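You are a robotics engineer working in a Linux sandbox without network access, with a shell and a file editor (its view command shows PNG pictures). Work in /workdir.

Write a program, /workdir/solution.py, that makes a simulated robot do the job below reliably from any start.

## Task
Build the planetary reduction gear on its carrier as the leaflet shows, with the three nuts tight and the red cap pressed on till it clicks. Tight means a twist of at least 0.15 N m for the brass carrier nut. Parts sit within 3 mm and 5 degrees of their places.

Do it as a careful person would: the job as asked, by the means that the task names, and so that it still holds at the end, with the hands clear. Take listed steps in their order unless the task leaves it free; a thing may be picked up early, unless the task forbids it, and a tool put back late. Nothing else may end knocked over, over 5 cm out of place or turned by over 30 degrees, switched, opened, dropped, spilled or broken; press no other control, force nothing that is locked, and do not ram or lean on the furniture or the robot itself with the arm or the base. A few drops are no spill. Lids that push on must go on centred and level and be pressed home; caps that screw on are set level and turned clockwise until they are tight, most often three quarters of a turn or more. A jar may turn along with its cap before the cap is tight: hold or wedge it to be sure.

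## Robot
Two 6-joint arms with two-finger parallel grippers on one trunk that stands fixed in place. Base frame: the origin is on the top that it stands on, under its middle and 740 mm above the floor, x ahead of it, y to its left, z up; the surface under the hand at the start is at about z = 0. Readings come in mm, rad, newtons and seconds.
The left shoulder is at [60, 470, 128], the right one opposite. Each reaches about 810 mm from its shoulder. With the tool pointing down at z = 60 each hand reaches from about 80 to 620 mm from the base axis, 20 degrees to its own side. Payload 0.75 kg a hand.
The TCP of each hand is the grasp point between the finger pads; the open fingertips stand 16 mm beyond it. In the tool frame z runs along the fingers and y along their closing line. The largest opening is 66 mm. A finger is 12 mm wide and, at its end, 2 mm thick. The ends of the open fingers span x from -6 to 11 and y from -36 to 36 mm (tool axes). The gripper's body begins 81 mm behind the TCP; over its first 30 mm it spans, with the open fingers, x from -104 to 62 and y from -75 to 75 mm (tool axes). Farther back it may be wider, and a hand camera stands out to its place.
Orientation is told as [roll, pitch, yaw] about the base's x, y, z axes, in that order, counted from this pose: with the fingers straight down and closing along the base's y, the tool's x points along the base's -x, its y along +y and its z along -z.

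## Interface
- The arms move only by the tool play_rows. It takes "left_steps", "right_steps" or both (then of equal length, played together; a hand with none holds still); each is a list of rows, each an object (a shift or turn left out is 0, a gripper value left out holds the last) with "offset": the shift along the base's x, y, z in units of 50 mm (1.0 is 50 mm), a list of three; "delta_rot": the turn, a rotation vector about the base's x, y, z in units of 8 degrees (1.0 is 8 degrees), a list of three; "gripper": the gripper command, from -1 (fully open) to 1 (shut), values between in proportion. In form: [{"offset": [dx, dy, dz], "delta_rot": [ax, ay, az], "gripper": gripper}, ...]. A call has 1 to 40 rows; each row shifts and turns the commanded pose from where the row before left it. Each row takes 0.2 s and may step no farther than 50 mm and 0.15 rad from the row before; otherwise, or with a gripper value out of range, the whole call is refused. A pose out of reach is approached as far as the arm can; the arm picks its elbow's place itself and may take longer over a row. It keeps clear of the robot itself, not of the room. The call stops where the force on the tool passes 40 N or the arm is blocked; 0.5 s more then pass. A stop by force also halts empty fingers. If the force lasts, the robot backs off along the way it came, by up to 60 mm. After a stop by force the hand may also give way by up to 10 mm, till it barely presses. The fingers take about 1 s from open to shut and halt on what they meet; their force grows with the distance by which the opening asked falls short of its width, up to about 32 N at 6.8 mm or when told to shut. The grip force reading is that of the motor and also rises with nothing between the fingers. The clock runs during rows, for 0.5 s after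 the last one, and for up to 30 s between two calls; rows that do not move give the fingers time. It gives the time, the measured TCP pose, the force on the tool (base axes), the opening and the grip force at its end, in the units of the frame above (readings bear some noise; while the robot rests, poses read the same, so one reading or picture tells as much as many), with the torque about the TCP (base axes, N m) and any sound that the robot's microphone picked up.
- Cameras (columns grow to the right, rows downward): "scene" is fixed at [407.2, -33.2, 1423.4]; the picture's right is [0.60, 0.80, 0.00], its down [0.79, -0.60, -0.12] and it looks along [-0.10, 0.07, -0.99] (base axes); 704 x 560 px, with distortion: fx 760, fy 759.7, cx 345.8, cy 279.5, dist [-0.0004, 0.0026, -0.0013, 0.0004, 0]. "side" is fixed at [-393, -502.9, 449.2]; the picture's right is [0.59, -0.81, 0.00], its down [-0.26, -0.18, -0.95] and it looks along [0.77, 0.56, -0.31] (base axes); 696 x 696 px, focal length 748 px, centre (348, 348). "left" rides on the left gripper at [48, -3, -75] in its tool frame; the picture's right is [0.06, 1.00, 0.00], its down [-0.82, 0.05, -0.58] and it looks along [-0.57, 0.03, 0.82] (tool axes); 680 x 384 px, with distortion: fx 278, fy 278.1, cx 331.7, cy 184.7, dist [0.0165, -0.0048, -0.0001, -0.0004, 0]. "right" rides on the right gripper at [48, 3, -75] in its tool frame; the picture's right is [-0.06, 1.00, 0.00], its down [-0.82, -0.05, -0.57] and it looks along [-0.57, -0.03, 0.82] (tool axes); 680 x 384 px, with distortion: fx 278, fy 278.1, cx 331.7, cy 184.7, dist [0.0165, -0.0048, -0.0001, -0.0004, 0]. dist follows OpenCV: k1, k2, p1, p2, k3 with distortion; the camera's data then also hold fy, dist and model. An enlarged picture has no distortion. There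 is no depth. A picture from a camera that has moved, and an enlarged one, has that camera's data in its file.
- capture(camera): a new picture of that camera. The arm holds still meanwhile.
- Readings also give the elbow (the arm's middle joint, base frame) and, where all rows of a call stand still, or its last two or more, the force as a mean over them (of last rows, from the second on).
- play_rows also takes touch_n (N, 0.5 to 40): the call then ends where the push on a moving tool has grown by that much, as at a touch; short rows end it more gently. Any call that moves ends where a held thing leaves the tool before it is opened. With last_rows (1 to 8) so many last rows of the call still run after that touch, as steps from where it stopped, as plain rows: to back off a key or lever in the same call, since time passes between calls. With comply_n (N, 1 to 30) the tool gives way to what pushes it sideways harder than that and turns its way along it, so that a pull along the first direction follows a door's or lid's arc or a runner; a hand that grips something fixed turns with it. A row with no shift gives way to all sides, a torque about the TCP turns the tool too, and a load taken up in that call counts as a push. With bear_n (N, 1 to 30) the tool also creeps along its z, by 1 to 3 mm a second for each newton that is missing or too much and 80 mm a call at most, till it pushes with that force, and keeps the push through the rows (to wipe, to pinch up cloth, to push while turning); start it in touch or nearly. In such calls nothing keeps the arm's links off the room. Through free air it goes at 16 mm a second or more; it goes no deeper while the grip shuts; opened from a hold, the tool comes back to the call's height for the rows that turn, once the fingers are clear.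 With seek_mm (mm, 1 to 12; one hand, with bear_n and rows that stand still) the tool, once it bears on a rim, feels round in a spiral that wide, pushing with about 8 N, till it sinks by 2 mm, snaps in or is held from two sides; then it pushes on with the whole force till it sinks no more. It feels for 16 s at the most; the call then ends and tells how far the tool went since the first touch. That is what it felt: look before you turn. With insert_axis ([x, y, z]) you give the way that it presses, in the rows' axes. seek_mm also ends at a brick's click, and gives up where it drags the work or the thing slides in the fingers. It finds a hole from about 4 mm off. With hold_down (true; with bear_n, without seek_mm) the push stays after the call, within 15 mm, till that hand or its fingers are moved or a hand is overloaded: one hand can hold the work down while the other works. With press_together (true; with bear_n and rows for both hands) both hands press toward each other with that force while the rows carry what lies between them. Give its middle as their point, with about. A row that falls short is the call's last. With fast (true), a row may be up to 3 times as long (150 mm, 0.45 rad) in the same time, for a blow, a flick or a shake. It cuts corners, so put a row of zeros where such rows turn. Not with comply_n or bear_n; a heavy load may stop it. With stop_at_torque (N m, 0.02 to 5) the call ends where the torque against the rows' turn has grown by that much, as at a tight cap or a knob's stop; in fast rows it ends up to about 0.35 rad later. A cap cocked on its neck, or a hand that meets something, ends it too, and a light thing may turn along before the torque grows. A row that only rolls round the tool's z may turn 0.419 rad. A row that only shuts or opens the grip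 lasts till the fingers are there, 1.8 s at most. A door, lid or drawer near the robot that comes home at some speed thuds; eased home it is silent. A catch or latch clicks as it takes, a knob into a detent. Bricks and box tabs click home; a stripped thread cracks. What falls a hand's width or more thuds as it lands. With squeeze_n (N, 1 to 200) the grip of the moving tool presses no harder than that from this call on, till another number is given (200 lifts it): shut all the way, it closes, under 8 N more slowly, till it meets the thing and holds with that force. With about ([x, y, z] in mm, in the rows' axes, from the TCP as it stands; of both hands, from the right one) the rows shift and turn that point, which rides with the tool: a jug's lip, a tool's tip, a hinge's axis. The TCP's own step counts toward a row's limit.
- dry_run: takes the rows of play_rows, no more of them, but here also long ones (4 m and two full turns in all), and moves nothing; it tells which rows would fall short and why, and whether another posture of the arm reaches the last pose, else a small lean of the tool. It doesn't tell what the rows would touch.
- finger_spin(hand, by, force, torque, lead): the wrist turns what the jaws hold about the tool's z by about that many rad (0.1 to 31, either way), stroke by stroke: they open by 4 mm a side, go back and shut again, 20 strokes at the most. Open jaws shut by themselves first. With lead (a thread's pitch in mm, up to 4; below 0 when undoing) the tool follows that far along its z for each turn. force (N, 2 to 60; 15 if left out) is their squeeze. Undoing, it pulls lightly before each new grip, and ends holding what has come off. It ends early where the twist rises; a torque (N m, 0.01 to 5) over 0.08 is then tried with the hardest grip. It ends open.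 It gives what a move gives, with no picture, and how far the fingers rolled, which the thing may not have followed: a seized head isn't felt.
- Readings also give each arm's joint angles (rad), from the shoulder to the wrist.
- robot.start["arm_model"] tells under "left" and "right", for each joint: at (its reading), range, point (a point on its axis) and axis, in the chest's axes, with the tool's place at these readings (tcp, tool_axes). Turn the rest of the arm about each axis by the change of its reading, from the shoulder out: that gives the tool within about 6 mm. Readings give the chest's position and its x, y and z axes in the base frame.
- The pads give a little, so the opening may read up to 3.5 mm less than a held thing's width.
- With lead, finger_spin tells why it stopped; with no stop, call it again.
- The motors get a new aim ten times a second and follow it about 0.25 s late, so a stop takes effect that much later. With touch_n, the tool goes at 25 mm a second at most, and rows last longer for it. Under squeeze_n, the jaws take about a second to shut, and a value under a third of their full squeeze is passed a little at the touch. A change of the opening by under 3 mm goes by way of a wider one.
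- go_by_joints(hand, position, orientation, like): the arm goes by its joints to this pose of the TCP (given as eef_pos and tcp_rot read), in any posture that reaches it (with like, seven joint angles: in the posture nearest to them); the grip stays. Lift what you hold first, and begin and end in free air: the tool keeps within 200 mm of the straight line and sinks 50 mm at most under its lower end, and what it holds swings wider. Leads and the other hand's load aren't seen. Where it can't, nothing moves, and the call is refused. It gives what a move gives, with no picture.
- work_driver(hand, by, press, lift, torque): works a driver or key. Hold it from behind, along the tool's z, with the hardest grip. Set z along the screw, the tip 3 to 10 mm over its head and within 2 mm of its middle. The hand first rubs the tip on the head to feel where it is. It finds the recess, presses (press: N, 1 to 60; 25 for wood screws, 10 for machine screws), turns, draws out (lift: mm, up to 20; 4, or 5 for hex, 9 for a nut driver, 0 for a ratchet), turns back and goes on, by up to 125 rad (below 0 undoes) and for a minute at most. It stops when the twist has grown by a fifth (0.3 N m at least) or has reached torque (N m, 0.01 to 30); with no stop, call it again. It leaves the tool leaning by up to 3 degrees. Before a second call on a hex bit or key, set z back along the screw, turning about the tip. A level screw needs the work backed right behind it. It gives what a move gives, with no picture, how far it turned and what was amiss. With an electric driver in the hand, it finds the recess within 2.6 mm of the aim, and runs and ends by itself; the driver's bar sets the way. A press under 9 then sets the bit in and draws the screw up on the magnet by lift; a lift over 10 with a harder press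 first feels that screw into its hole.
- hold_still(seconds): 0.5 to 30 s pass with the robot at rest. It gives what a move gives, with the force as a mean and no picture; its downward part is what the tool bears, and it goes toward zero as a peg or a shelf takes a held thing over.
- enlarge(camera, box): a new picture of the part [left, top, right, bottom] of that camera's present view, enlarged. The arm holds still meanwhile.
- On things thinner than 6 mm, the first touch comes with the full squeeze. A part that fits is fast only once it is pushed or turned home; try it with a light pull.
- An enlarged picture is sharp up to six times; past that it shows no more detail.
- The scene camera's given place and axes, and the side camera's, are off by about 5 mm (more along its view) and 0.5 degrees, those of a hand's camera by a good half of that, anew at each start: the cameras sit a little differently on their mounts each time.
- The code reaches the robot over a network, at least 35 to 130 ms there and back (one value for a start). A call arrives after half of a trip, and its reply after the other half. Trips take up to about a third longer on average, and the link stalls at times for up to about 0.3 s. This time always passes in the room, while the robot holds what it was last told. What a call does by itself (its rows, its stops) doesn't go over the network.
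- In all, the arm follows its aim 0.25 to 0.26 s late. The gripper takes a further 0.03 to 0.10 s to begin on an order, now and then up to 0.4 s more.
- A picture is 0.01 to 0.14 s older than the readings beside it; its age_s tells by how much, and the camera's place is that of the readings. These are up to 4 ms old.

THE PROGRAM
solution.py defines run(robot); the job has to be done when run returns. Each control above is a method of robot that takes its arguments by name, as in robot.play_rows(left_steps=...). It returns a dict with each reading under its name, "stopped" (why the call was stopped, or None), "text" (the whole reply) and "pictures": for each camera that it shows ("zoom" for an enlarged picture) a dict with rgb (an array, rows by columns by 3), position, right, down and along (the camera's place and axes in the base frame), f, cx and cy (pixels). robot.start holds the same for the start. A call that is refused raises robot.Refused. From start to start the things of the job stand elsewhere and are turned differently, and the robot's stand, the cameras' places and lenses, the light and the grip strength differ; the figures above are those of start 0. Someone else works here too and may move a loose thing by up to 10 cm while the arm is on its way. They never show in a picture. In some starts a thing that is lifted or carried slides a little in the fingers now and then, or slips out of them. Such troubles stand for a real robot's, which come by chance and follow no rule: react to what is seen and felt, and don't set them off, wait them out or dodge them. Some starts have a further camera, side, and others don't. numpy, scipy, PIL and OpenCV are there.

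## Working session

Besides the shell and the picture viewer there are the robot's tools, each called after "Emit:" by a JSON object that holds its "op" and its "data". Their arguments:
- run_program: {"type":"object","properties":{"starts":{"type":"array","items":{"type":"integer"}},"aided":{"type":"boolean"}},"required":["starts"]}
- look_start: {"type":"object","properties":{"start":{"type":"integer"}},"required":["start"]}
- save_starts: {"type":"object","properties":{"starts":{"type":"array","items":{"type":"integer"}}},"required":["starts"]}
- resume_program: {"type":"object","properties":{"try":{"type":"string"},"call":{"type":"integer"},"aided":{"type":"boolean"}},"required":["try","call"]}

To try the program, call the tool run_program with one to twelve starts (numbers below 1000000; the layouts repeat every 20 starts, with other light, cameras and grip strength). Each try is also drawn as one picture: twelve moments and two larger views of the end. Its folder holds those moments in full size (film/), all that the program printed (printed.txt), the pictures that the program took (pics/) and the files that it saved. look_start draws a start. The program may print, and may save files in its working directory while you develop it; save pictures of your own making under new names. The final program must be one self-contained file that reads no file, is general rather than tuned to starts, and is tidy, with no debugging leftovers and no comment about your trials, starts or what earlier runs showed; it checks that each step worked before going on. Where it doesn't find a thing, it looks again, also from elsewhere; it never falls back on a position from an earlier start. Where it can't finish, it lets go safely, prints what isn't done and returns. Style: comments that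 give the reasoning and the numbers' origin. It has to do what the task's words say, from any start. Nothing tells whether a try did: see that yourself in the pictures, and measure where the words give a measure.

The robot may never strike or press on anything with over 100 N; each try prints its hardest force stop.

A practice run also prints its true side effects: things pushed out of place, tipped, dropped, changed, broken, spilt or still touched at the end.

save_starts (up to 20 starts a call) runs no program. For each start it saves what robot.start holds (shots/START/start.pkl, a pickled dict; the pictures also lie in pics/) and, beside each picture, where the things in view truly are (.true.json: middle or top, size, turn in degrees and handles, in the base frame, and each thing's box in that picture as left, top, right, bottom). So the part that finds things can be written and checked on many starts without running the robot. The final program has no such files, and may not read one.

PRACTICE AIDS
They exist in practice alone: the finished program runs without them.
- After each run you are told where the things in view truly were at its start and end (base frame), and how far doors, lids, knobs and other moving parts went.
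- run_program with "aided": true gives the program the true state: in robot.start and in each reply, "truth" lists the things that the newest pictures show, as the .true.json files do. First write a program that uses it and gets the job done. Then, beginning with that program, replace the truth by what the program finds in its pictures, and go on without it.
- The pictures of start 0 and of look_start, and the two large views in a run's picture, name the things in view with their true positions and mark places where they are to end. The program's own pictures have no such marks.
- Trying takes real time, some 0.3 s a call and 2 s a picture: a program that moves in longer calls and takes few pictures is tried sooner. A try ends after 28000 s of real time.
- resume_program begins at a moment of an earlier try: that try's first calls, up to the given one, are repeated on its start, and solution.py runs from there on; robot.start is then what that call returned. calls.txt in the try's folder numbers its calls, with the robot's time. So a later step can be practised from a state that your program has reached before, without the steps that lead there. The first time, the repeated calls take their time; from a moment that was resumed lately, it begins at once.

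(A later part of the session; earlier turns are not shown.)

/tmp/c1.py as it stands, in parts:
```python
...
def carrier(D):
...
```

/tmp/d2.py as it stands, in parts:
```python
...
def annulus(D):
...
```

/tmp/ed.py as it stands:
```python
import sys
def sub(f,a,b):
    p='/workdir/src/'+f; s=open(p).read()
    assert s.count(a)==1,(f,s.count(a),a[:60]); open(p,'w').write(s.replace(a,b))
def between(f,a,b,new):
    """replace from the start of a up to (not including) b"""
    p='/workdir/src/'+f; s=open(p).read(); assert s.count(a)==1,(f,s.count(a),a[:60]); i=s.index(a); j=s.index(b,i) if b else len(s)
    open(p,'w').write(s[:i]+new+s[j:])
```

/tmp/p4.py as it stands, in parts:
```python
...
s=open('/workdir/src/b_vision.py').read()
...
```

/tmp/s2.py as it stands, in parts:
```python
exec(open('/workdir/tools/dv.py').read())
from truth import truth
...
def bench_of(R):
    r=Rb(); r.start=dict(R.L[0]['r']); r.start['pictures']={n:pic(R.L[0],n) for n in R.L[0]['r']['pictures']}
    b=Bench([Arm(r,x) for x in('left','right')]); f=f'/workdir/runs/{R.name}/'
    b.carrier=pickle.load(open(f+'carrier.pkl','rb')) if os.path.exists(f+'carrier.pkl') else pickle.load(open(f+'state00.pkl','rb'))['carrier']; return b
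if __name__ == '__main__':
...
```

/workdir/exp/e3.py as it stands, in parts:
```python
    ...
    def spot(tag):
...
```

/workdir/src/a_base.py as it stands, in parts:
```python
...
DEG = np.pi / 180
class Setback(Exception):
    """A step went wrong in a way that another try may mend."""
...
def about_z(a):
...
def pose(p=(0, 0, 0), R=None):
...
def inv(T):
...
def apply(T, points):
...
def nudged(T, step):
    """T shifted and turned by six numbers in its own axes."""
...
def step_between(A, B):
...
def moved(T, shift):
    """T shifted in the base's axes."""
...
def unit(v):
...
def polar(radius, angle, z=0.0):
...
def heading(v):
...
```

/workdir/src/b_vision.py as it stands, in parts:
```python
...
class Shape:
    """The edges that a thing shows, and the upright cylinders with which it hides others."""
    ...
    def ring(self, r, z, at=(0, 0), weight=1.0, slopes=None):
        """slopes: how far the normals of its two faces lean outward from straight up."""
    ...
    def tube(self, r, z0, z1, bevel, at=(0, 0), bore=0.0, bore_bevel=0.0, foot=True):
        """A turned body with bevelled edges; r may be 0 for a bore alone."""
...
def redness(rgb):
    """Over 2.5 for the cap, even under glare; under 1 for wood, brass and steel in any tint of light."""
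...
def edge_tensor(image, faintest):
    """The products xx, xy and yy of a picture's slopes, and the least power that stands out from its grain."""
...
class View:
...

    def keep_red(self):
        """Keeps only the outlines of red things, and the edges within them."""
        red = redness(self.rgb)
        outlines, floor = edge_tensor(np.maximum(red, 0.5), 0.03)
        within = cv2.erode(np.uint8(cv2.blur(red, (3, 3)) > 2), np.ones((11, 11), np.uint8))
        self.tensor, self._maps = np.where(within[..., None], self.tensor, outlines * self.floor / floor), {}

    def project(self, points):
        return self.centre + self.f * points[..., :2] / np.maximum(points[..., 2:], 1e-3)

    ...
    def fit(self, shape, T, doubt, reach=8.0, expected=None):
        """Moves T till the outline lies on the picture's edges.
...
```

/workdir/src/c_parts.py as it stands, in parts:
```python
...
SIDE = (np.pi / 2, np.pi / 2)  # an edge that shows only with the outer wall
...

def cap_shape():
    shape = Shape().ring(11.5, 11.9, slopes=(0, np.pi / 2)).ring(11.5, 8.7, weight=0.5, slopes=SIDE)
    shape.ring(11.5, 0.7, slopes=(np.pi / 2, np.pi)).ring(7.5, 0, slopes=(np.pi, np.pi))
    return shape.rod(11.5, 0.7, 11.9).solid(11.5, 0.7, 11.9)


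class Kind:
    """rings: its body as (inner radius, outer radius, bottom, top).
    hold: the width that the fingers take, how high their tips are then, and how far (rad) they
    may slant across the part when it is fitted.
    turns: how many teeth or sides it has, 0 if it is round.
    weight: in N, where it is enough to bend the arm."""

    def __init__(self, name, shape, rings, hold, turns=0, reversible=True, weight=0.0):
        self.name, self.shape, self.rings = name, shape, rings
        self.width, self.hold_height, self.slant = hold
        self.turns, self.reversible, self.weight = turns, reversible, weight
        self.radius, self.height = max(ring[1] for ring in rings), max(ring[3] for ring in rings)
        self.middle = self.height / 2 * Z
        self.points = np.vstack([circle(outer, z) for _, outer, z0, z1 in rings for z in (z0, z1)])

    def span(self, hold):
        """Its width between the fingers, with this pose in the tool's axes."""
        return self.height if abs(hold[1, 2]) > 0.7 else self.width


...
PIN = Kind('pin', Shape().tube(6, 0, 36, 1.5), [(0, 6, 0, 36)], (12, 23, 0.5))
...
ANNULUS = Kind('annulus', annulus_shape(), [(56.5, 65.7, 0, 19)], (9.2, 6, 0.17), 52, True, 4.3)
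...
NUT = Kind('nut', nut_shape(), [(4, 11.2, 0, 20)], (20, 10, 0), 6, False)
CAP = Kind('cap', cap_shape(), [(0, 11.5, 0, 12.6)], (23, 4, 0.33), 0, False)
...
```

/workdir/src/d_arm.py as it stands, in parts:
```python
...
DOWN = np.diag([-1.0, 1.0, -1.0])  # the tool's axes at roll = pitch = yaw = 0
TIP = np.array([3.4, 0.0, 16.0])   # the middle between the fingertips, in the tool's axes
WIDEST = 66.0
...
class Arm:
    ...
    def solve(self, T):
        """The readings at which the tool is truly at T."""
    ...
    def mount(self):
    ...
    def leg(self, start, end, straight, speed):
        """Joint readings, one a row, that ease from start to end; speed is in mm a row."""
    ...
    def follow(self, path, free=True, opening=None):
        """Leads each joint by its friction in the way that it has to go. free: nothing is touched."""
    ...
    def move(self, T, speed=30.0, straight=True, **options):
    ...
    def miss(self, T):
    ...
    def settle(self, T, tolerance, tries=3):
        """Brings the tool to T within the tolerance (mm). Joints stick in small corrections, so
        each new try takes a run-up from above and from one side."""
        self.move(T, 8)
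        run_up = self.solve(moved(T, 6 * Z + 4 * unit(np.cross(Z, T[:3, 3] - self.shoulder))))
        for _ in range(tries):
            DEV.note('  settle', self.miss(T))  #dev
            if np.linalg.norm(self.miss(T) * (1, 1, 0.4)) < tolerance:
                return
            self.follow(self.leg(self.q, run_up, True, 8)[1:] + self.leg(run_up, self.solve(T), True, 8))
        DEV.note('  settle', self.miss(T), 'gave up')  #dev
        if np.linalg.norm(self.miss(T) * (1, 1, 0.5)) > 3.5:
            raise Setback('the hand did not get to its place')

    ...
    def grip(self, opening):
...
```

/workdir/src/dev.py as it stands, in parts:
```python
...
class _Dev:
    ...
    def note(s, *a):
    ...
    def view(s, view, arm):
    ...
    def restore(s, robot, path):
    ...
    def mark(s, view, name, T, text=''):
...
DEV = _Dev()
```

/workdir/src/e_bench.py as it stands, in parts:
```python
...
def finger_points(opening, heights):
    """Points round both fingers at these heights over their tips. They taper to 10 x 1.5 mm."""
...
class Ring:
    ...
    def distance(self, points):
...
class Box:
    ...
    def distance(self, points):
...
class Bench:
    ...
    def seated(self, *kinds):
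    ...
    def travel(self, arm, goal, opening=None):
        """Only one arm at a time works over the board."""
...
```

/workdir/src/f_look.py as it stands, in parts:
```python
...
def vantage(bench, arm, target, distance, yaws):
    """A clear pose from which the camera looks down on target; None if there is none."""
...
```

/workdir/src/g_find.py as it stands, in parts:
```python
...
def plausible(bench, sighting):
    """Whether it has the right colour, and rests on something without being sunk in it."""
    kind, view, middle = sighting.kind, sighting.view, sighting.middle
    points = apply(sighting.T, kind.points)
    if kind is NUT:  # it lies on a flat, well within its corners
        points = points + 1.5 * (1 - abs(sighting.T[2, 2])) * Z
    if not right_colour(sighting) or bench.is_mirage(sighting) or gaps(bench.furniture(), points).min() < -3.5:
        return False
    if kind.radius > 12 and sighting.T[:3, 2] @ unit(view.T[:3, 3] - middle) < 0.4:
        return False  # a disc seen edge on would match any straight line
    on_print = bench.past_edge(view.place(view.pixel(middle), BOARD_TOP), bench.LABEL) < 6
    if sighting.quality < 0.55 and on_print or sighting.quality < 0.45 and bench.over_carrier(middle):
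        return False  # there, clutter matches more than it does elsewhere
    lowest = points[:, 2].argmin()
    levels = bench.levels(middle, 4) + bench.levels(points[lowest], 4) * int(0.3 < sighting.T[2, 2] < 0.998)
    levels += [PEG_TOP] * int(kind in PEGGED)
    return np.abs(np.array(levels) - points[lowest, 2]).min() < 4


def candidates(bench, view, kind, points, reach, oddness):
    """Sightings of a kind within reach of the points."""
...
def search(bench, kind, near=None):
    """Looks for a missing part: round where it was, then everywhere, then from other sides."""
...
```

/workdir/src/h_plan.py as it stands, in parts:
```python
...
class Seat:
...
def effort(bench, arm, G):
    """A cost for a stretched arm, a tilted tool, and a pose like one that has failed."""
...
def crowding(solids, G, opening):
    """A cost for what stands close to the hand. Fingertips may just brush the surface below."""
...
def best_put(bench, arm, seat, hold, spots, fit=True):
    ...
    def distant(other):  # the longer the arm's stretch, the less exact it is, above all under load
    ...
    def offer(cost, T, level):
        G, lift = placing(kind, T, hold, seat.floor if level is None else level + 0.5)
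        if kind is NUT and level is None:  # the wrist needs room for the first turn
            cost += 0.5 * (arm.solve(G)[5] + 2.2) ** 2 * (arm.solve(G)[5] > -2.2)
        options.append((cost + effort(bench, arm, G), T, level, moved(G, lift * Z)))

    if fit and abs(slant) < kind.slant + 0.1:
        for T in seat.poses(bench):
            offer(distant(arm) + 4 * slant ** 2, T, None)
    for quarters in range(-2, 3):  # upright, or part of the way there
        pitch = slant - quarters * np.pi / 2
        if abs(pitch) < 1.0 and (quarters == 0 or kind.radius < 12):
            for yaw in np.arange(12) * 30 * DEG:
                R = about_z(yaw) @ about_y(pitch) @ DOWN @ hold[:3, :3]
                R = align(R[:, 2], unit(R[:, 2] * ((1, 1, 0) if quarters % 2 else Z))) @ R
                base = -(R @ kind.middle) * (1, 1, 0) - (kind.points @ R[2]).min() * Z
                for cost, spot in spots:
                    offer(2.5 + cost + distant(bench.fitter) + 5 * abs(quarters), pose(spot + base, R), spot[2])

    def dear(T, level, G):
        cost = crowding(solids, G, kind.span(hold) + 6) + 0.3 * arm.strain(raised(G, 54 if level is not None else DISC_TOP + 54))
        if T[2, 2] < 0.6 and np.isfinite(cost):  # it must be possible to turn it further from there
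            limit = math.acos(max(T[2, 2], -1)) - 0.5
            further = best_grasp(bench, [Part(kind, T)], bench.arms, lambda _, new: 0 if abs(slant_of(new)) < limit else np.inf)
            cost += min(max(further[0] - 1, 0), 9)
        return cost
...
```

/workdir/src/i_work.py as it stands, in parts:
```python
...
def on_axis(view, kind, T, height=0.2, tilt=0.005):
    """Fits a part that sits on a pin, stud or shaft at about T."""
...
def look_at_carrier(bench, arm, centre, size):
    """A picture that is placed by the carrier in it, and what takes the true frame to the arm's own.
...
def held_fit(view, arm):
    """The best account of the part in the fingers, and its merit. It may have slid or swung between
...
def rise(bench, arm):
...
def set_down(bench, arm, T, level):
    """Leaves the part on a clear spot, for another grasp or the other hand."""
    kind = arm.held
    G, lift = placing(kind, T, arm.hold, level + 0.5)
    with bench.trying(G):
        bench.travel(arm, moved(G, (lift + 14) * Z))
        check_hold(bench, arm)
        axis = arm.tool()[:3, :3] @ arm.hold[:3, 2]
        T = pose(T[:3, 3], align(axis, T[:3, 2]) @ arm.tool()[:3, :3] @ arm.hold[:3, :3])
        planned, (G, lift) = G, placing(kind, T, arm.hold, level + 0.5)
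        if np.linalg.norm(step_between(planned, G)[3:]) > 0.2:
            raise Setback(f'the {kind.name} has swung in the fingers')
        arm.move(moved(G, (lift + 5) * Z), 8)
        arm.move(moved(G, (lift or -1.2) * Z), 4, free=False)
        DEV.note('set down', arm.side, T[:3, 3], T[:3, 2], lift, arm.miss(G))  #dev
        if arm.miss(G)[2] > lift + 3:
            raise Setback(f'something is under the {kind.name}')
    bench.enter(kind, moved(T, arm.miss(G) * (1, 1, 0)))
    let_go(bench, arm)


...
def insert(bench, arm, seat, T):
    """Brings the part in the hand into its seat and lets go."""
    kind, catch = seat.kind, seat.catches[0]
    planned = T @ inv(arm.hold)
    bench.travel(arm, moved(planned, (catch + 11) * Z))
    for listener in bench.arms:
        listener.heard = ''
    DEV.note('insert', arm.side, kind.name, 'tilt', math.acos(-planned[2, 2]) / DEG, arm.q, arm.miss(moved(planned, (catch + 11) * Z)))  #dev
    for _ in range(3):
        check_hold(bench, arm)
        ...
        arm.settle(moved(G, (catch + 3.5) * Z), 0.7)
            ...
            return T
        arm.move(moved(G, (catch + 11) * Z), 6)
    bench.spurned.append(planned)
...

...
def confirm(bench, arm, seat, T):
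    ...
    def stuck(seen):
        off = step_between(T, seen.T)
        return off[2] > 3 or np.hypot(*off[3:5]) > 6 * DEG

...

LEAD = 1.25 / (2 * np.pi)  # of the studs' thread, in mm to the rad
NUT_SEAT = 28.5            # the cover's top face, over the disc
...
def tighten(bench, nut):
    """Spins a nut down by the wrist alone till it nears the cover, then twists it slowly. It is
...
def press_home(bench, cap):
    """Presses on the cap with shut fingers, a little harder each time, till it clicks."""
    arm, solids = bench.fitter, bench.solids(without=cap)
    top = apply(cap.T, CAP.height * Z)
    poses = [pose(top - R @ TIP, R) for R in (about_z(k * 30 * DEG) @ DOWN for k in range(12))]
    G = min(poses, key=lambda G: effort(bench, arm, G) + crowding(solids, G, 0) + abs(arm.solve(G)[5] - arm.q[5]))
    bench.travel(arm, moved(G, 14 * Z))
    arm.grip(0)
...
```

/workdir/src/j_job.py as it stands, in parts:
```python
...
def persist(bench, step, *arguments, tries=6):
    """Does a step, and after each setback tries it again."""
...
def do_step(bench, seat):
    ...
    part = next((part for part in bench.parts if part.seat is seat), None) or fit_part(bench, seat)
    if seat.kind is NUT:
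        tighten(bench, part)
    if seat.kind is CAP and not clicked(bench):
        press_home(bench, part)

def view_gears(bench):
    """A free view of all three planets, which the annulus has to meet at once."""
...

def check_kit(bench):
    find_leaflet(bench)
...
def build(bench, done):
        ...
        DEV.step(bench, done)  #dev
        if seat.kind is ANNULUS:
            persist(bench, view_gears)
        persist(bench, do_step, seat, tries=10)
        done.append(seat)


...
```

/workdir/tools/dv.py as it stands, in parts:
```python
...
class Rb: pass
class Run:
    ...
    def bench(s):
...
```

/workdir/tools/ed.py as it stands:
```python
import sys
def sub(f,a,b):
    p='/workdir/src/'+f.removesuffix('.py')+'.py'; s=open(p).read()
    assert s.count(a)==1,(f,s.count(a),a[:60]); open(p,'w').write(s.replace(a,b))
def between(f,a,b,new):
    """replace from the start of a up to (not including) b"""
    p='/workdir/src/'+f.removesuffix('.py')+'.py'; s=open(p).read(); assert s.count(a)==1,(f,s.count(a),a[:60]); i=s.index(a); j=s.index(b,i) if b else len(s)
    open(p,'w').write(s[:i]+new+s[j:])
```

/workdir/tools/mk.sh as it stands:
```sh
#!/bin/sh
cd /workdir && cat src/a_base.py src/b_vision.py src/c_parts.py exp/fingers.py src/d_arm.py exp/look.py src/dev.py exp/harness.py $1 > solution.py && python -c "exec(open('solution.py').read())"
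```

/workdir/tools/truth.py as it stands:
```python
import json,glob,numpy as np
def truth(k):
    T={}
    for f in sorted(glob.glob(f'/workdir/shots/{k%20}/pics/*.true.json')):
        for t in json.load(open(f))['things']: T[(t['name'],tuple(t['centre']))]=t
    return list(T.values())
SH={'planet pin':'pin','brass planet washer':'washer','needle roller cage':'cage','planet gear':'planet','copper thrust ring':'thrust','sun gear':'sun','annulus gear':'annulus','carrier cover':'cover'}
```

View /workdir/view/a.png

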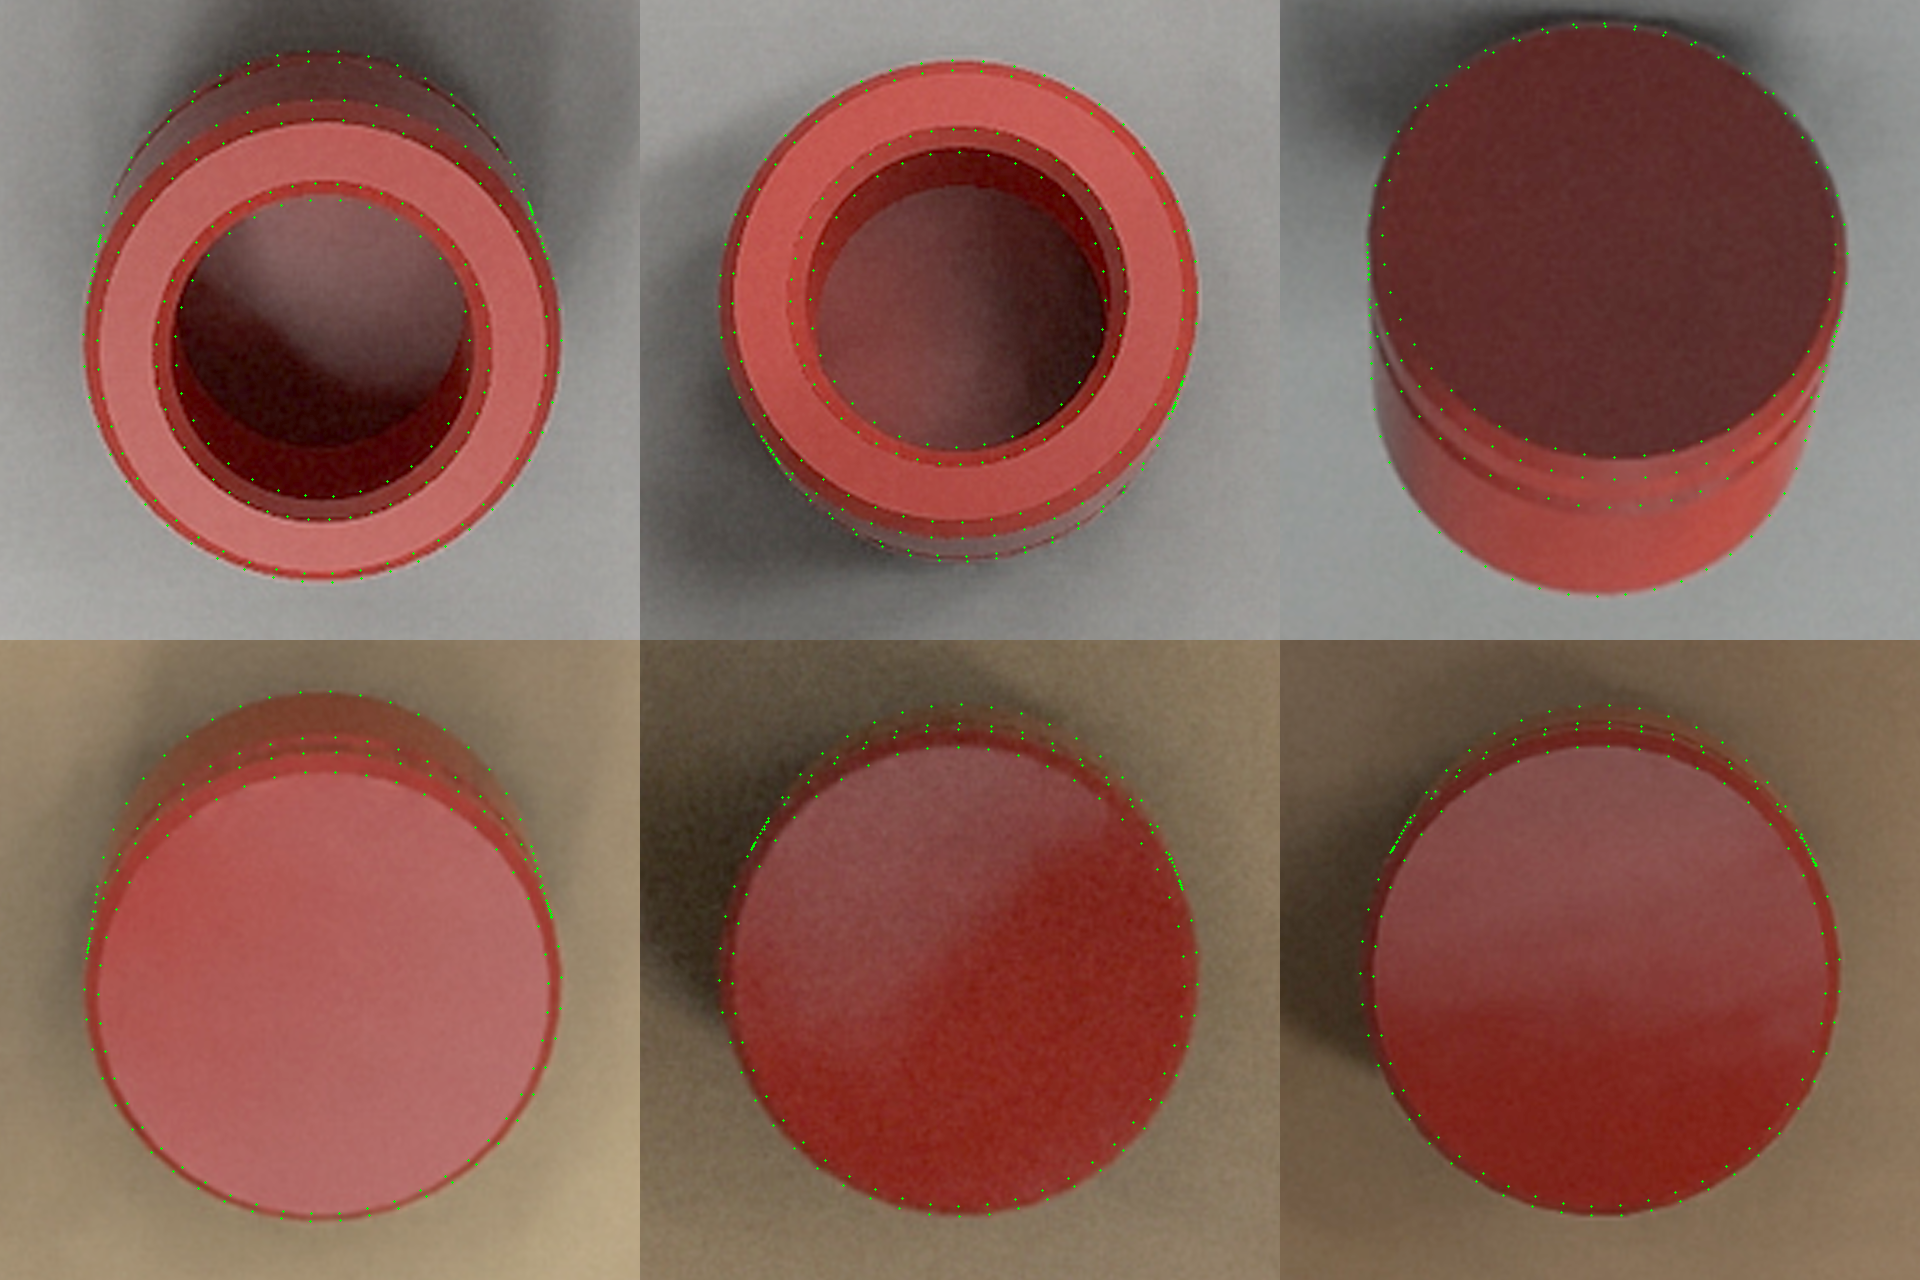

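```bash
cd /workdir; cat > /tmp/e1.py <<'E'
import sys; sys.path.insert(0,'/workdir/tools')
from ed import *
between('c_parts','def cap_shape():','\n\nclass Kind','''def cap_shape():
    """A bevelled lid on a bevelled tube."""
    shape = Shape().tube(11.5, 0, 12.6, 0.7).ring(11.5, 9, weight=0.5, slopes=SIDE)
    return shape.ring(8.0, 0, slopes=(np.pi, np.pi)).ring(7.3, 0.7, slopes=(np.pi, np.pi))
''')
sub('d_arm','''        for _ in range(tries):
            DEV.note('  settle', self.miss(T))  #dev
            if np.linalg.norm(self.miss(T) * (1, 1, 0.4)) < tolerance:
                return
            self.follow(self.leg(self.q, run_up, True, 8)[1:] + self.leg(run_up, self.solve(T), True, 8))
''','''        goal = T
        for _ in range(tries):
            DEV.note('  settle', self.miss(T))  #dev
            if np.linalg.norm(self.miss(T) * (1, 1, 0.4)) < tolerance:
                return
            goal = moved(goal, -0.4 * self.miss(T))  # about that share of a miss repeats itself
            self.follow(self.leg(self.q, run_up, True, 8)[1:] + self.leg(run_up, self.solve(goal), True, 8))
''')
sub('h_plan','''offer(2.5 + cost + distant(bench.fitter) + 5 * abs(quarters), pose(spot + base, R), spot[2])''',
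 '''offer(detour + cost + distant(bench.fitter) + 5 * abs(quarters), pose(spot + base, R), spot[2])''')
sub('h_plan','''    for quarters in range(-2, 3):  # upright, or part of the way there
''','''    detour = 5 if arm is bench.fitter else 2.5  # a hand gains little by passing a part to itself
    for quarters in range(-2, 3):  # upright, or part of the way there
''')
sub('i_work','if arm.miss(G)[2] > lift + 3:','if arm.miss(G)[2] > lift + 3 + 0.3 * kind.weight:')
sub('i_work','''    bench.travel(arm, moved(planned, (catch + 11) * Z))
''','''    hover = catch + (22 if kind is PIN else 11)  # nearer, the hole behind a pin would pass for its end
    bench.travel(arm, moved(planned, hover * Z))
''')
sub('i_work','arm.miss(moved(planned, (catch + 11) * Z)))  #dev','arm.miss(moved(planned, hover * Z)))  #dev')
sub('i_work','arm.move(moved(G, (catch + 11) * Z), 6)','arm.move(moved(G, hover * Z), 6)')
E
python /tmp/e1.py; sed -i 's/^cat_dummy//' /tmp/e1.py; cat > /tmp/a6.py <<'E'
exec(open('/tmp/s2.py').read().split("if __name__")[0])
import re
class A: pass
for name in sys.argv[1:]:
    R=Run(name); b=bench_of(R)
    for l in open(f'runs/{name}/out.txt'):
        m=re.search(r'(identify|hold|confirm) v(\d+) cap',l)
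        if not m: continue
        n=int(m.group(2)); v=R.view(n); T=v.T@[x for x in R.marks[n] if x[0]=='cap'][0][1]
        if m.group(1)=='identify':
            p=apply(T,CAP.middle); f=sorted([s for o in (0,1) for s in candidates(b,v,CAP,[p],12,o)],key=lambda s:-s.worth); o=[s for s in f if s.T[:3,2]@f[0].T[:3,2]<.5]
            print(name[9:],n,'identify',p,'->',*['%s t%d q%.2f w%.1f |'%(s.middle,math.acos(s.T[2,2])/DEG,s.quality,s.worth) for s in f[:1]+o[:1]])
        elif m.group(1)=='hold':
            v.keep_red(); a=A(); a.held=CAP; a.mount=v.mount; d=np.array([float(x) for x in re.search(r'\[(.*)\]',l).group(1).split()])
            a.hold=a.mount@inv(v.T)@T@inv(nudged(np.eye(4),d/(1,1,1,57,57,57))); merit,fit=held_fit(v,a)
            print(name[9:],n,'hold',l.split()[4],d,'-> %.2f %.2f'%(fit.score,merit),step_between(a.hold,a.mount@fit.T)*(1,1,1,57,57,57))
        else:
            v.keep_red(); d=np.array([float(x) for x in re.search(r'\[(.*)\]',l).group(1).split()]); T0=T@inv(nudged(np.eye(4),d/(1,1,1,57,57,57))); s=on_axis(v,CAP,T0,2,.03)
            print(name[9:],n,'confirm',l.split()[4],d,'-> %.2f'%s.score,step_between(T0,s.T)*(1,1,1,57,57,57))
E
python /tmp/a6.py 017_start41 017_start45 017_start47 017_start51 017_start54 017_start56 017_start59 017_start84
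```

```text
41 785 identify [ 267.18 -278.37   17.08] -> [ 267.18 -278.37   17.17] t0 q0.70 w6.3 | [ 267.18 -278.35   17.14] t179 q0.47 w3.7 |
41 793 hold 0.83 [-0.48  0.33 -0.1  -0.49  0.07 -0.  ] -> 0.69 0.61 [-0.33  0.24  0.31 -0.46  0.09 -0.  ]
41 801 identify [168.46   6.79   4.92] -> [168.44   6.75   5.14] t0 q0.77 w7.4 | [168.44   6.77   5.13] t179 q0.48 w3.9 |
41 809 hold 0.7 [ 0.15 -0.18  0.08 -0.26 -0.12 -0.01] -> 0.64 0.57 [ 0.21 -0.12  0.35 -0.13 -0.02 -0.01]
41 819 confirm 0.64 [-0.04 -0.22 -0.52  0.21 -3.86  0.05] -> 0.63 [-0.01 -0.01  0.7  -0.13  0.91  0.  ]
45 644 identify [207.26 -98.81  17.81] -> [207.19 -98.64  18.29] t0 q0.80 w7.7 | [207.21 -98.68  18.22] t179 q0.50 w4.3 |
45 651 hold 0.82 [ 0.42 -0.03 -0.37 -0.54  0.17  0.  ] -> 0.76 0.66 [ 0.58  0.02 -0.14 -0.53  0.12  0.  ]
45 662 confirm 0.75 [-0.46 -0.09 -0.02 -0.67  0.88  0.  ] -> 0.71 [-0.25 -0.03  0.42 -0.43  0.86  0.  ]
47 635 identify [ 553.77 -170.09    7.2 ] ->
47 642 hold 0.79 [-0.28  0.19  0.25  0.5   1.48 -0.  ] -> 0.65 0.56 [-0.28  0.12  0.17  0.22  0.98 -0.  ]
47 650 confirm 0.89 [-0.15 -0.05 -0.31  0.54  0.53 -0.  ] -> 0.62 [ 0.02 -0.21  1.24 -0.27 -0.3  -0.  ]
51 743 identify [ 572.8  -171.4     2.78] ->
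51 751 hold 0.81 [-0.3  -0.09 -0.79 -0.26  0.2   0.  ] -> 0.62 0.50 [-0.18 -0.07 -0.21 -0.14  0.27  0.01]
51 759 identify [153.67  10.75   4.12] -> [153.63  10.7    4.38] t0 q0.81 w7.8 | [153.66  10.73   4.26] t179 q0.50 w4.2 |
51 766 hold 0.87 [-0.37  0.03 -0.43  0.23  0.03 -0.  ] -> 0.76 0.64 [-0.22  0.03 -0.06  0.24  0.03 -0.  ]
51 777 confirm 0.82 [ 0.03 -0.06 -0.34 -0.38  0.99  0.  ] -> 0.69 [ 0.23 -0.04  0.25 -0.08  0.74  0.  ]
54 108 identify [ 511.6  -227.73   17.65] -> [ 511.68 -227.75   18.07] t0 q0.61 w5.1 | [ 511.69 -227.76   18.12] t179 q0.40 w2.6 |
54 749 identify [ 512.08 -227.82   17.43] -> [ 512.15 -227.86   17.82] t0 q0.55 w4.2 | [ 512.16 -227.87   17.85] t179 q0.37 w2.0 |
54 749 identify [ 512.08 -227.82   17.43] -> [ 512.15 -227.86   17.82] t0 q0.55 w4.2 | [ 512.16 -227.87   17.85] t179 q0.37 w2.0 |
54 757 hold 0.76 [-0.41  0.47 -0.38 -0.36  0.93  0.  ] -> 0.63 0.49 [-0.3   0.36  0.02 -0.32  0.87  0.36]
54 765 identify [154.72 -11.36   5.22] -> [154.68 -11.41   5.51] t0 q0.67 w5.9 | [154.71 -11.39   5.41] t179 q0.44 w3.2 |
54 774 hold 0.71 [-0.11 -0.17 -0.28 -0.31  0.16  0.  ] -> 0.55 0.49 [ 0.08 -0.13  0.19 -0.41  0.12 -0.  ]
54 785 confirm 0.7 [-0.85 -0.34 -0.06 -0.22  2.53  0.01] -> 0.57 [-0.67 -0.32  0.99 -0.36  4.57  0.  ]
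56 826 identify [ 390.89 -222.85   13.79] -> [ 390.1  -223.51   17.25] t0 q0.48 w3.2 | [ 390.11 -223.52   17.29] t179 q0.32 w1.2 |
56 826 identify [ 390.89 -222.85   13.79] -> [ 390.1  -223.51   17.25] t0 q0.48 w3.2 | [ 390.11 -223.52   17.29] t179 q0.32 w1.2 |
56 833 hold 0.67 [-0.9  -0.58  4.59 -0.94 -4.18 -0.  ] -> 0.49 0.42 [-0.9  -0.59  3.79 -1.63 -1.13 -0.  ]
56 841 confirm 0.87 [ 1.15  0.39  0.22  1.47 -3.44  0.  ] -> 0.60 [ 0.98  0.39  1.4   1.73 -2.63  0.01]
59 706 identify [ 251.17 -328.2     3.67] -> [ 251.19 -328.54    5.71] t179 q0.74 w8.4 | [ 251.17 -328.4     5.22] t0 q0.73 w6.7 |
59 710 identify [ 250.21 -327.6     5.76] -> [ 250.29 -327.61    6.57] t179 q0.71 w7.9 | [ 250.2  -327.6     6.04] t0 q0.76 w7.0 |
59 717 hold 0.62 [ 0.03  0.23 -0.49 -1.61 -3.07 -0.02] -> 0.50 0.43 [ 0.08  0.18 -1.82  0.68  0.43 -0.01]
59 725 identify [152.07 -61.52   8.2 ] -> [151.7  -60.92   5.73] t178 q0.18 w-1.2 |
59 735 hold 0.66 [ 1.93 -0.42 -6.05  0.72 -7.93  0.13] -> 0.60 0.50 [-0.88  0.14 -1.37  1.62 -4.06  0.12]
59 742 identify [331.29 220.85  18.58] -> [331.27 220.87  18.68] t0 q0.77 w7.3 | [331.28 220.85  18.62] t179 q0.51 w4.5 |
59 749 hold 0.84 [ 0.16 -0.27 -0.63 -0.25 -0.04  0.02] -> 0.66 0.55 [ 0.35 -0.3  -0.11 -0.22 -0.06  0.02]
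59 757 confirm 0.79 [-0.25  0.23 -0.35  0.07  0.93 -0.  ] -> 0.62 [-0.15  0.19  0.81  0.5   4.29 -0.  ]
84 695 identify [ 419.31 -268.6    14.31] -> [ 418.43 -269.21   17.84] t0 q0.57 w4.3 | [ 418.62 -269.12   17.64] t178 q0.35 w1.7 |
84 702 hold 0.71 [-0.39 -0.53  4.27  1.69 -3.08  0.02] -> 0.61 0.48 [-0.43 -0.56  3.79 -0.12 -1.41  0.01]
84 712 confirm 0.89 [ 0.63  0.3   0.47  2.18 -2.33 -0.01] -> 0.63 [ 0.43  0.26  1.56  2.11 -1.08  0.  ]
```

```bash
cd /workdir; cat > /tmp/e1.py <<'E'
import sys; sys.path.insert(0,'/workdir/tools')
from ed import *
sub('g_find','''    if kind is NUT:  # it lies on a flat, well within its corners
        points = points + 1.5 * (1 - abs(sighting.T[2, 2])) * Z
''','''    if abs(sighting.T[2, 2]) < 0.3:  # a part that lies rests on a flat of its side, within its radius
        points = points + 1.5 * Z
''')
between('b_vision','    def keep_red(self):','    def project(','''    def keep_red(self):
        """Keeps only the outlines of red things, and the edges within them."""
        red = redness(self.rgb)
        outlines, floor = edge_tensor(np.maximum(red, 0.5), 0.03)
        within = cv2.blur(red, (3, 3)) > 2
        self.tensor, self._maps = self.tensor * cv2.blur(np.float32(within), (3, 3))[..., None] + outlines * self.floor / floor, {}

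''')
E
python /tmp/e1.py; sed -i "s/b.carrier=pickle.load(open(f+'carrier.pkl','rb')) if os.path.exists(f+'carrier.pkl') else pickle.load(open(f+'state00.pkl','rb'))\['carrier'\]; return b/st=pickle.load(open(f+'state00.pkl','rb')); b.carrier=st['carrier']; b.leaflet,b.leaflet_width=st.get('leaflet',(b.leaflet,b.leaflet_width)); return b/" /tmp/s2.py;  python /tmp/a6.py 017_start41 017_start45 017_start47 017_start51 017_start54 017_start56 017_start59 017_start84 015_start2 015_start3 015_start12 | grep -v "identify.*t0 q0.[5-8]"
```

```text
41 793 hold 0.83 [-0.48  0.33 -0.1  -0.49  0.07 -0.  ] -> 0.74 0.65 [-0.4   0.29  0.15 -0.43  0.12 -0.  ]
41 809 hold 0.7 [ 0.15 -0.18  0.08 -0.26 -0.12 -0.01] -> 0.65 0.60 [ 0.17 -0.13  0.25 -0.08  0.03 -0.01]
41 819 confirm 0.64 [-0.04 -0.22 -0.52  0.21 -3.86  0.05] -> 0.67 [-0.05 -0.04  0.58 -0.28  0.93  0.  ]
45 651 hold 0.82 [ 0.42 -0.03 -0.37 -0.54  0.17  0.  ] -> 0.76 0.64 [ 0.52  0.   -0.21 -0.54  0.16  0.  ]
45 662 confirm 0.75 [-0.46 -0.09 -0.02 -0.67  0.88  0.  ] -> 0.76 [-0.44 -0.01  0.12 -0.3   0.98 -0.  ]
47 635 identify [ 553.77 -170.09    7.2 ] -> [ 553.77 -170.09    7.3 ] t0 q0.93 w8.2 | [ 553.77 -170.09    7.31] t179 q0.55 w4.8 |
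47 642 hold 0.79 [-0.28  0.19  0.25  0.5   1.48 -0.  ] -> 0.70 0.62 [-0.26  0.1   0.07 -0.08  0.89 -0.  ]
47 650 confirm 0.89 [-0.15 -0.05 -0.31  0.54  0.53 -0.  ] -> 0.65 [-0.01 -0.19  0.87 -0.02 -0.02 -0.  ]
51 751 hold 0.81 [-0.3  -0.09 -0.79 -0.26  0.2   0.  ] -> 0.65 0.55 [-0.21 -0.04 -0.2  -0.03  0.38  0.  ]
51 766 hold 0.87 [-0.37  0.03 -0.43  0.23  0.03 -0.  ] -> 0.76 0.70 [-0.29  0.05 -0.23  0.31  0.03  0.  ]
51 777 confirm 0.82 [ 0.03 -0.06 -0.34 -0.38  0.99  0.  ] -> 0.72 [ 0.14 -0.06  0.01 -0.08  0.82 -0.  ]
54 757 hold 0.76 [-0.41  0.47 -0.38 -0.36  0.93  0.  ] -> 0.70 0.60 [-0.32  0.39 -0.04 -0.32  0.84  0.  ]
54 774 hold 0.71 [-0.11 -0.17 -0.28 -0.31  0.16  0.  ] -> 0.54 0.50 [ 0.08 -0.15  0.21 -0.5   0.14 -0.  ]
54 785 confirm 0.7 [-0.85 -0.34 -0.06 -0.22  2.53  0.01] -> 0.58 [-0.74 -0.32  0.87 -0.41  4.7   0.  ]
56 826 identify [ 390.89 -222.85   13.79] -> [ 390.1  -223.51   17.25] t0 q0.48 w3.2 | [ 390.11 -223.52   17.29] t179 q0.32 w1.2 |
56 826 identify [ 390.89 -222.85   13.79] -> [ 390.1  -223.51   17.25] t0 q0.48 w3.2 | [ 390.11 -223.52   17.29] t179 q0.32 w1.2 |
56 833 hold 0.67 [-0.9  -0.58  4.59 -0.94 -4.18 -0.  ] -> 0.55 0.44 [-0.9  -0.58  3.81 -1.57 -0.95 -0.  ]
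56 841 confirm 0.87 [ 1.15  0.39  0.22  1.47 -3.44  0.  ] -> 0.62 [ 0.97  0.4   1.29  1.63 -2.58 -0.  ]
59 717 hold 0.62 [ 0.03  0.23 -0.49 -1.61 -3.07 -0.02] -> 0.56 0.47 [ 0.11  0.15 -1.83  0.48 -0.22 -0.02]
59 725 identify [152.07 -61.52   8.2 ] -> [152.01 -61.42   8.39] t84 q0.65 w5.7 | [152.02 -61.43   8.37] t95 q0.42 w3.0 |
59 735 hold 0.66 [ 1.93 -0.42 -6.05  0.72 -7.93  0.13] -> 0.67 0.52 [  0.52  -0.41  -1.17  -0.44 -10.35  -0.08]
59 749 hold 0.84 [ 0.16 -0.27 -0.63 -0.25 -0.04  0.02] -> 0.66 0.56 [ 0.28 -0.28 -0.25 -0.28  0.01  0.02]
59 757 confirm 0.79 [-0.25  0.23 -0.35  0.07  0.93 -0.  ] -> 0.64 [-0.3   0.2   0.57  0.44  4.48  0.01]
84 702 hold 0.71 [-0.39 -0.53  4.27  1.69 -3.08  0.02] -> 0.65 0.51 [-0.41 -0.53  3.66 -0.06 -1.31  0.01]
84 712 confirm 0.89 [ 0.63  0.3   0.47  2.18 -2.33 -0.01] -> 0.65 [ 0.38  0.28  1.36  2.08 -1.01  0.  ]
2 676 hold 0.87 [-0.15  0.05 -0.25 -0.12  0.08  0.02] -> 0.77 0.72 [-0.07  0.05  0.04  0.03  0.15 -0.  ]
2 691 hold 0.79 [ 0.06  0.01 -0.22 -0.06 -0.    0.01] -> 0.61 0.54 [-0.04  0.12  0.22 -0.06 -0.06 -0.  ]
2 699 confirm 0.76 [ 0.16 -0.19 -0.07 -1.38 -1.16  0.  ] -> 0.63 [ 0.09 -0.1   0.95 -3.69 -2.22 -0.  ]
3 742 hold 0.83 [-0.45  0.41 -0.53 -0.5   0.82  0.01] -> 0.72 0.62 [-0.36  0.32 -0.18 -0.52  0.84 -0.01]
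3 757 hold 0.75 [ 0.15 -0.2   0.17  0.18 -0.04 -0.  ] -> 0.65 0.54 [ 0.19 -0.17  0.31  0.3   0.04  0.  ]
3 766 confirm 0.68 [ 0.09  0.23 -0.43  0.57  0.89 -0.  ] -> 0.65 [0.27 0.14 0.13 0.46 0.47 0.  ]
12 669 hold 0.75 [ 0.21  0.24  0.12  0.11 -0.76 -0.  ] -> 0.57 0.48 [ 0.17  0.19  1.3   4.04 -1.67 -0.18]
12 677 confirm 0.81 [ 0.26  1.3   0.4   2.86 -0.6   0.  ] -> 0.58 [ 0.2   1.13  1.1   1.88 -0.42 -0.01]
```

```bash
cd /workdir; cat > /tmp/e1.py <<'E'
import sys; sys.path.insert(0,'/workdir/tools')
from ed import *
sub('i_work','return off[2] > 3 or np.hypot(*off[3:5]) > 6 * DEG','return off[2] > 3 or np.hypot(*off[3:5]) > (10 if kind is CAP else 6) * DEG  # the press rights a cap')
sub('i_work','''LEAD = 1.25 / (2''','''def shut_pose(bench, point, part):
    """The easiest pose that has the shut fingertips at a point, pointing down."""
    arm, solids = bench.fitter, bench.solids(without=part)
    poses = [pose(point - R @ TIP, R) for R in (about_z(k * 30 * DEG) @ DOWN for k in range(12))]
    return min(poses, key=lambda G: effort(bench, arm, G) + crowding(solids, G, 0) + abs(arm.solve(G)[5] - arm.q[5]))


def view_gears(bench):
    """A free view of the whole gear train."""
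    centre = bench.carrier[:3, 3] + 20 * Z
    T = vantage(bench, bench.fitter, centre, 190, (0, -0.8, 0.8))
    if T is None:
        raise Setback('the gears cannot be seen from above')
    bench.travel(bench.fitter, T, WIDEST)
    return look_at_carrier(bench, bench.fitter, centre, 150)[0]


def centre_annulus(bench, annulus):
    """It has play enough to end nearly 3 mm off its place. The shut fingers push it back."""
    arm, place = bench.fitter, Ring(bench.carrier, 0, ANNULUS.radius, 0, 19.5)
    for give in (1, 1.8, 2.6):  # the arm gives way before the annulus slides
        offset = (annulus.middle - bench.carrier[:3, 3]) * (1, 1, 0)
        DEV.note('  annulus off', offset)  #dev
        if np.linalg.norm(offset) < CENTRED:
            return
        G = shut_pose(bench, bench.carrier[:3, 3] + 79 * unit(offset) + 14 * Z, annulus)
        gap = place.distance(apply(G, finger_points(0, (0, 3, 5)))).min()
        bench.travel(arm, moved(G, 25 * Z))
        arm.grip(0)
        arm.move(G, 8)
        arm.move(moved(G, -(gap + give) * unit(offset)), 3, free=False)
        DEV.note('  pushed', gap, give, arm.miss(moved(G, -gap * unit(offset))))  #dev
        arm.move(G, 6, free=False)
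        rise(bench, arm)
        seen = on_axis(view_gears(bench), ANNULUS, moved(annulus.T, -offset / 2))
        DEV.note('  annulus', 'v%d' % seen.view.n, seen.score, seen.share); DEV.mark(seen.view, 'annulus', seen.T)  #dev
        if seen.score > 0.45:
            annulus.T = pose((*seen.T[:2, 3], annulus.T[2, 3]), about_z(heading(seen.T[:, 0])))


CENTRED = 1.6
LEAD = 1.25 / (2''')
between('i_work','''    arm, solids = bench.fitter, bench.solids(without=cap)
    top''','    bench.travel(arm, moved(G, 14 * Z))','''    arm, G = bench.fitter, shut_pose(bench, apply(cap.T, CAP.height * Z), cap)
''')
between('j_job','def view_gears(bench):','def check_kit','')
sub('j_job','''    if seat.kind is NUT:
        tighten(bench, part)
''','''    if seat.kind is ANNULUS:
        centre_annulus(bench, part)
    if seat.kind is NUT:
        tighten(bench, part)
''')
sub('j_job','''        if seat.kind is ANNULUS:
            persist(bench, view_gears)
''','''        if seat.kind is ANNULUS:  # it has to meet all three planets at once
            persist(bench, view_gears)
''')
E
python /tmp/e1.py; grep -n "hiders" src/*.py | head; python - <<'E'
exec(open('/tmp/s2.py').read().split("if __name__")[0])
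R=Run('017_start45'); r=Rb(); r.start=dict(R.L[0]['r']); r.start['pictures']={n:pic(R.L[0],n) for n in R.L[0]['r']['pictures']}
for name in ('017_start45','017_start41','017_start51','017_start47'):
  b,done=DEV.restore(r,f'/workdir/runs/{name}/state15.pkl'); an=b.seated(ANNULUS)[0]; print(an.middle-b.carrier[:3,3])
  for a in np.arange(8)*45*DEG:
    G=shut_pose(b,b.carrier[:3,3]+polar(79,a,14),an); print('  %.0f'%(a/DEG),'eff %.2f crowd %.2f'%(effort(b,b.fitter,G),crowding(b.solids(without=an),G,0)),'gap %.1f'%Ring(b.carrier,0,65.7,0,19.5).distance(apply(G,finger_points(0,(0,3,5)))).min(),end='')
  print()
E
```

```text
src/b_vision.py:151:        self.hiders = []                                     # (shape, pose in the camera's axes)
src/b_vision.py:211:        for other, where in self.hiders:
src/g_find.py:195:    view.hiders = [(shape, inv(view.T) @ T) for shape, T in things]
src/g_find.py:197:        view.hiders.append((arm.held.shape, inv(arm.mount) @ arm.hold))
[ 1.19 -1.79 10.  ]
  0 eff 0.02 crowd 0.02 gap 7.0  45 eff 0.07 crowd 0.00 gap 6.4  90 eff 0.03 crowd 0.00 gap 6.2  135 eff 0.03 crowd 0.01 gap 8.2  180 eff 0.04 crowd 0.01 gap 6.6  225 eff 0.03 crowd 0.02 gap 5.7  270 eff 0.03 crowd 0.00 gap 5.4  315 eff 0.03 crowd 0.00 gap 8.0
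[ 0.17  1.51 10.  ]
  0 eff 0.06 crowd 0.04 gap 5.4  45 eff 0.02 crowd 0.00 gap 5.7  90 eff 0.02 crowd 0.00 gap 6.6  135 eff 0.02 crowd 0.01 gap 8.1  180 eff 0.02 crowd 0.00 gap 7.4  225 eff 0.04 crowd 0.01 gap 6.4  270 eff 0.10 crowd 0.00 gap 7.0  315 eff 0.14 crowd 0.01 gap 8.0
[ 0.25  1.34 10.  ]
  0 eff 0.04 crowd 0.05 gap 5.4  45 eff 0.02 crowd 0.00 gap 5.7  90 eff 0.02 crowd 0.01 gap 6.6  135 eff 0.02 crowd 0.01 gap 8.2  180 eff 0.02 crowd 0.00 gap 7.4  225 eff 0.02 crowd 0.01 gap 6.4  270 eff 0.05 crowd 0.00 gap 9.4  315 eff 0.06 crowd 0.01 gap 8.0
[-0.19 -0.06 10.  ]
  0 eff 0.02 crowd 0.05 gap 5.4  45 eff 0.01 crowd 0.00 gap 5.7  90 eff 0.02 crowd 0.00 gap 6.6  135 eff 0.02 crowd 0.01 gap 6.4  180 eff 0.01 crowd 0.00 gap 7.4  225 eff 0.01 crowd 0.01 gap 6.4  270 eff 0.05 crowd 0.00 gap 9.4  315 eff 0.06 crowd 0.01 gap 8.0
```

```bash
cd /workdir; wc -l src/*.py; cat tools/build.sh; grep -n "CENTRED\|def centre_annulus\|def view_gears\|def hide\|def on_axis" src/*.py
```

```text
   113 src/a_base.py
   318 src/b_vision.py
   108 src/c_parts.py
   285 src/d_arm.py
    61 src/dev.py
   227 src/e_bench.py
   172 src/f_look.py
   368 src/g_find.py
   241 src/h_plan.py
   403 src/i_work.py
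   124 src/j_job.py
  2420 total
#!/bin/sh
# build.sh [extra.py]: development build;  build.sh final: the tidy program
cd /workdir
if [ "$1" = final ]; then cat src/[a-z]_*.py | grep -v '#dev$' > solution.py
else cat src/[a-z]_*.py src/dev.py $1 > solution.py; fi
python -c "exec(open('solution.py').read())" && wc -l solution.py
src/b_vision.py:79:    def hides(self, points, eye):
src/g_find.py:191:def hide(view, bench, arm=None, but=None):
src/i_work.py:7:def on_axis(view, kind, T, height=0.2, tilt=0.005):
src/i_work.py:258:def view_gears(bench):
src/i_work.py:268:def centre_annulus(bench, annulus):
src/i_work.py:274:        if np.linalg.norm(offset) < CENTRED:
src/i_work.py:291:CENTRED = 1.6
```

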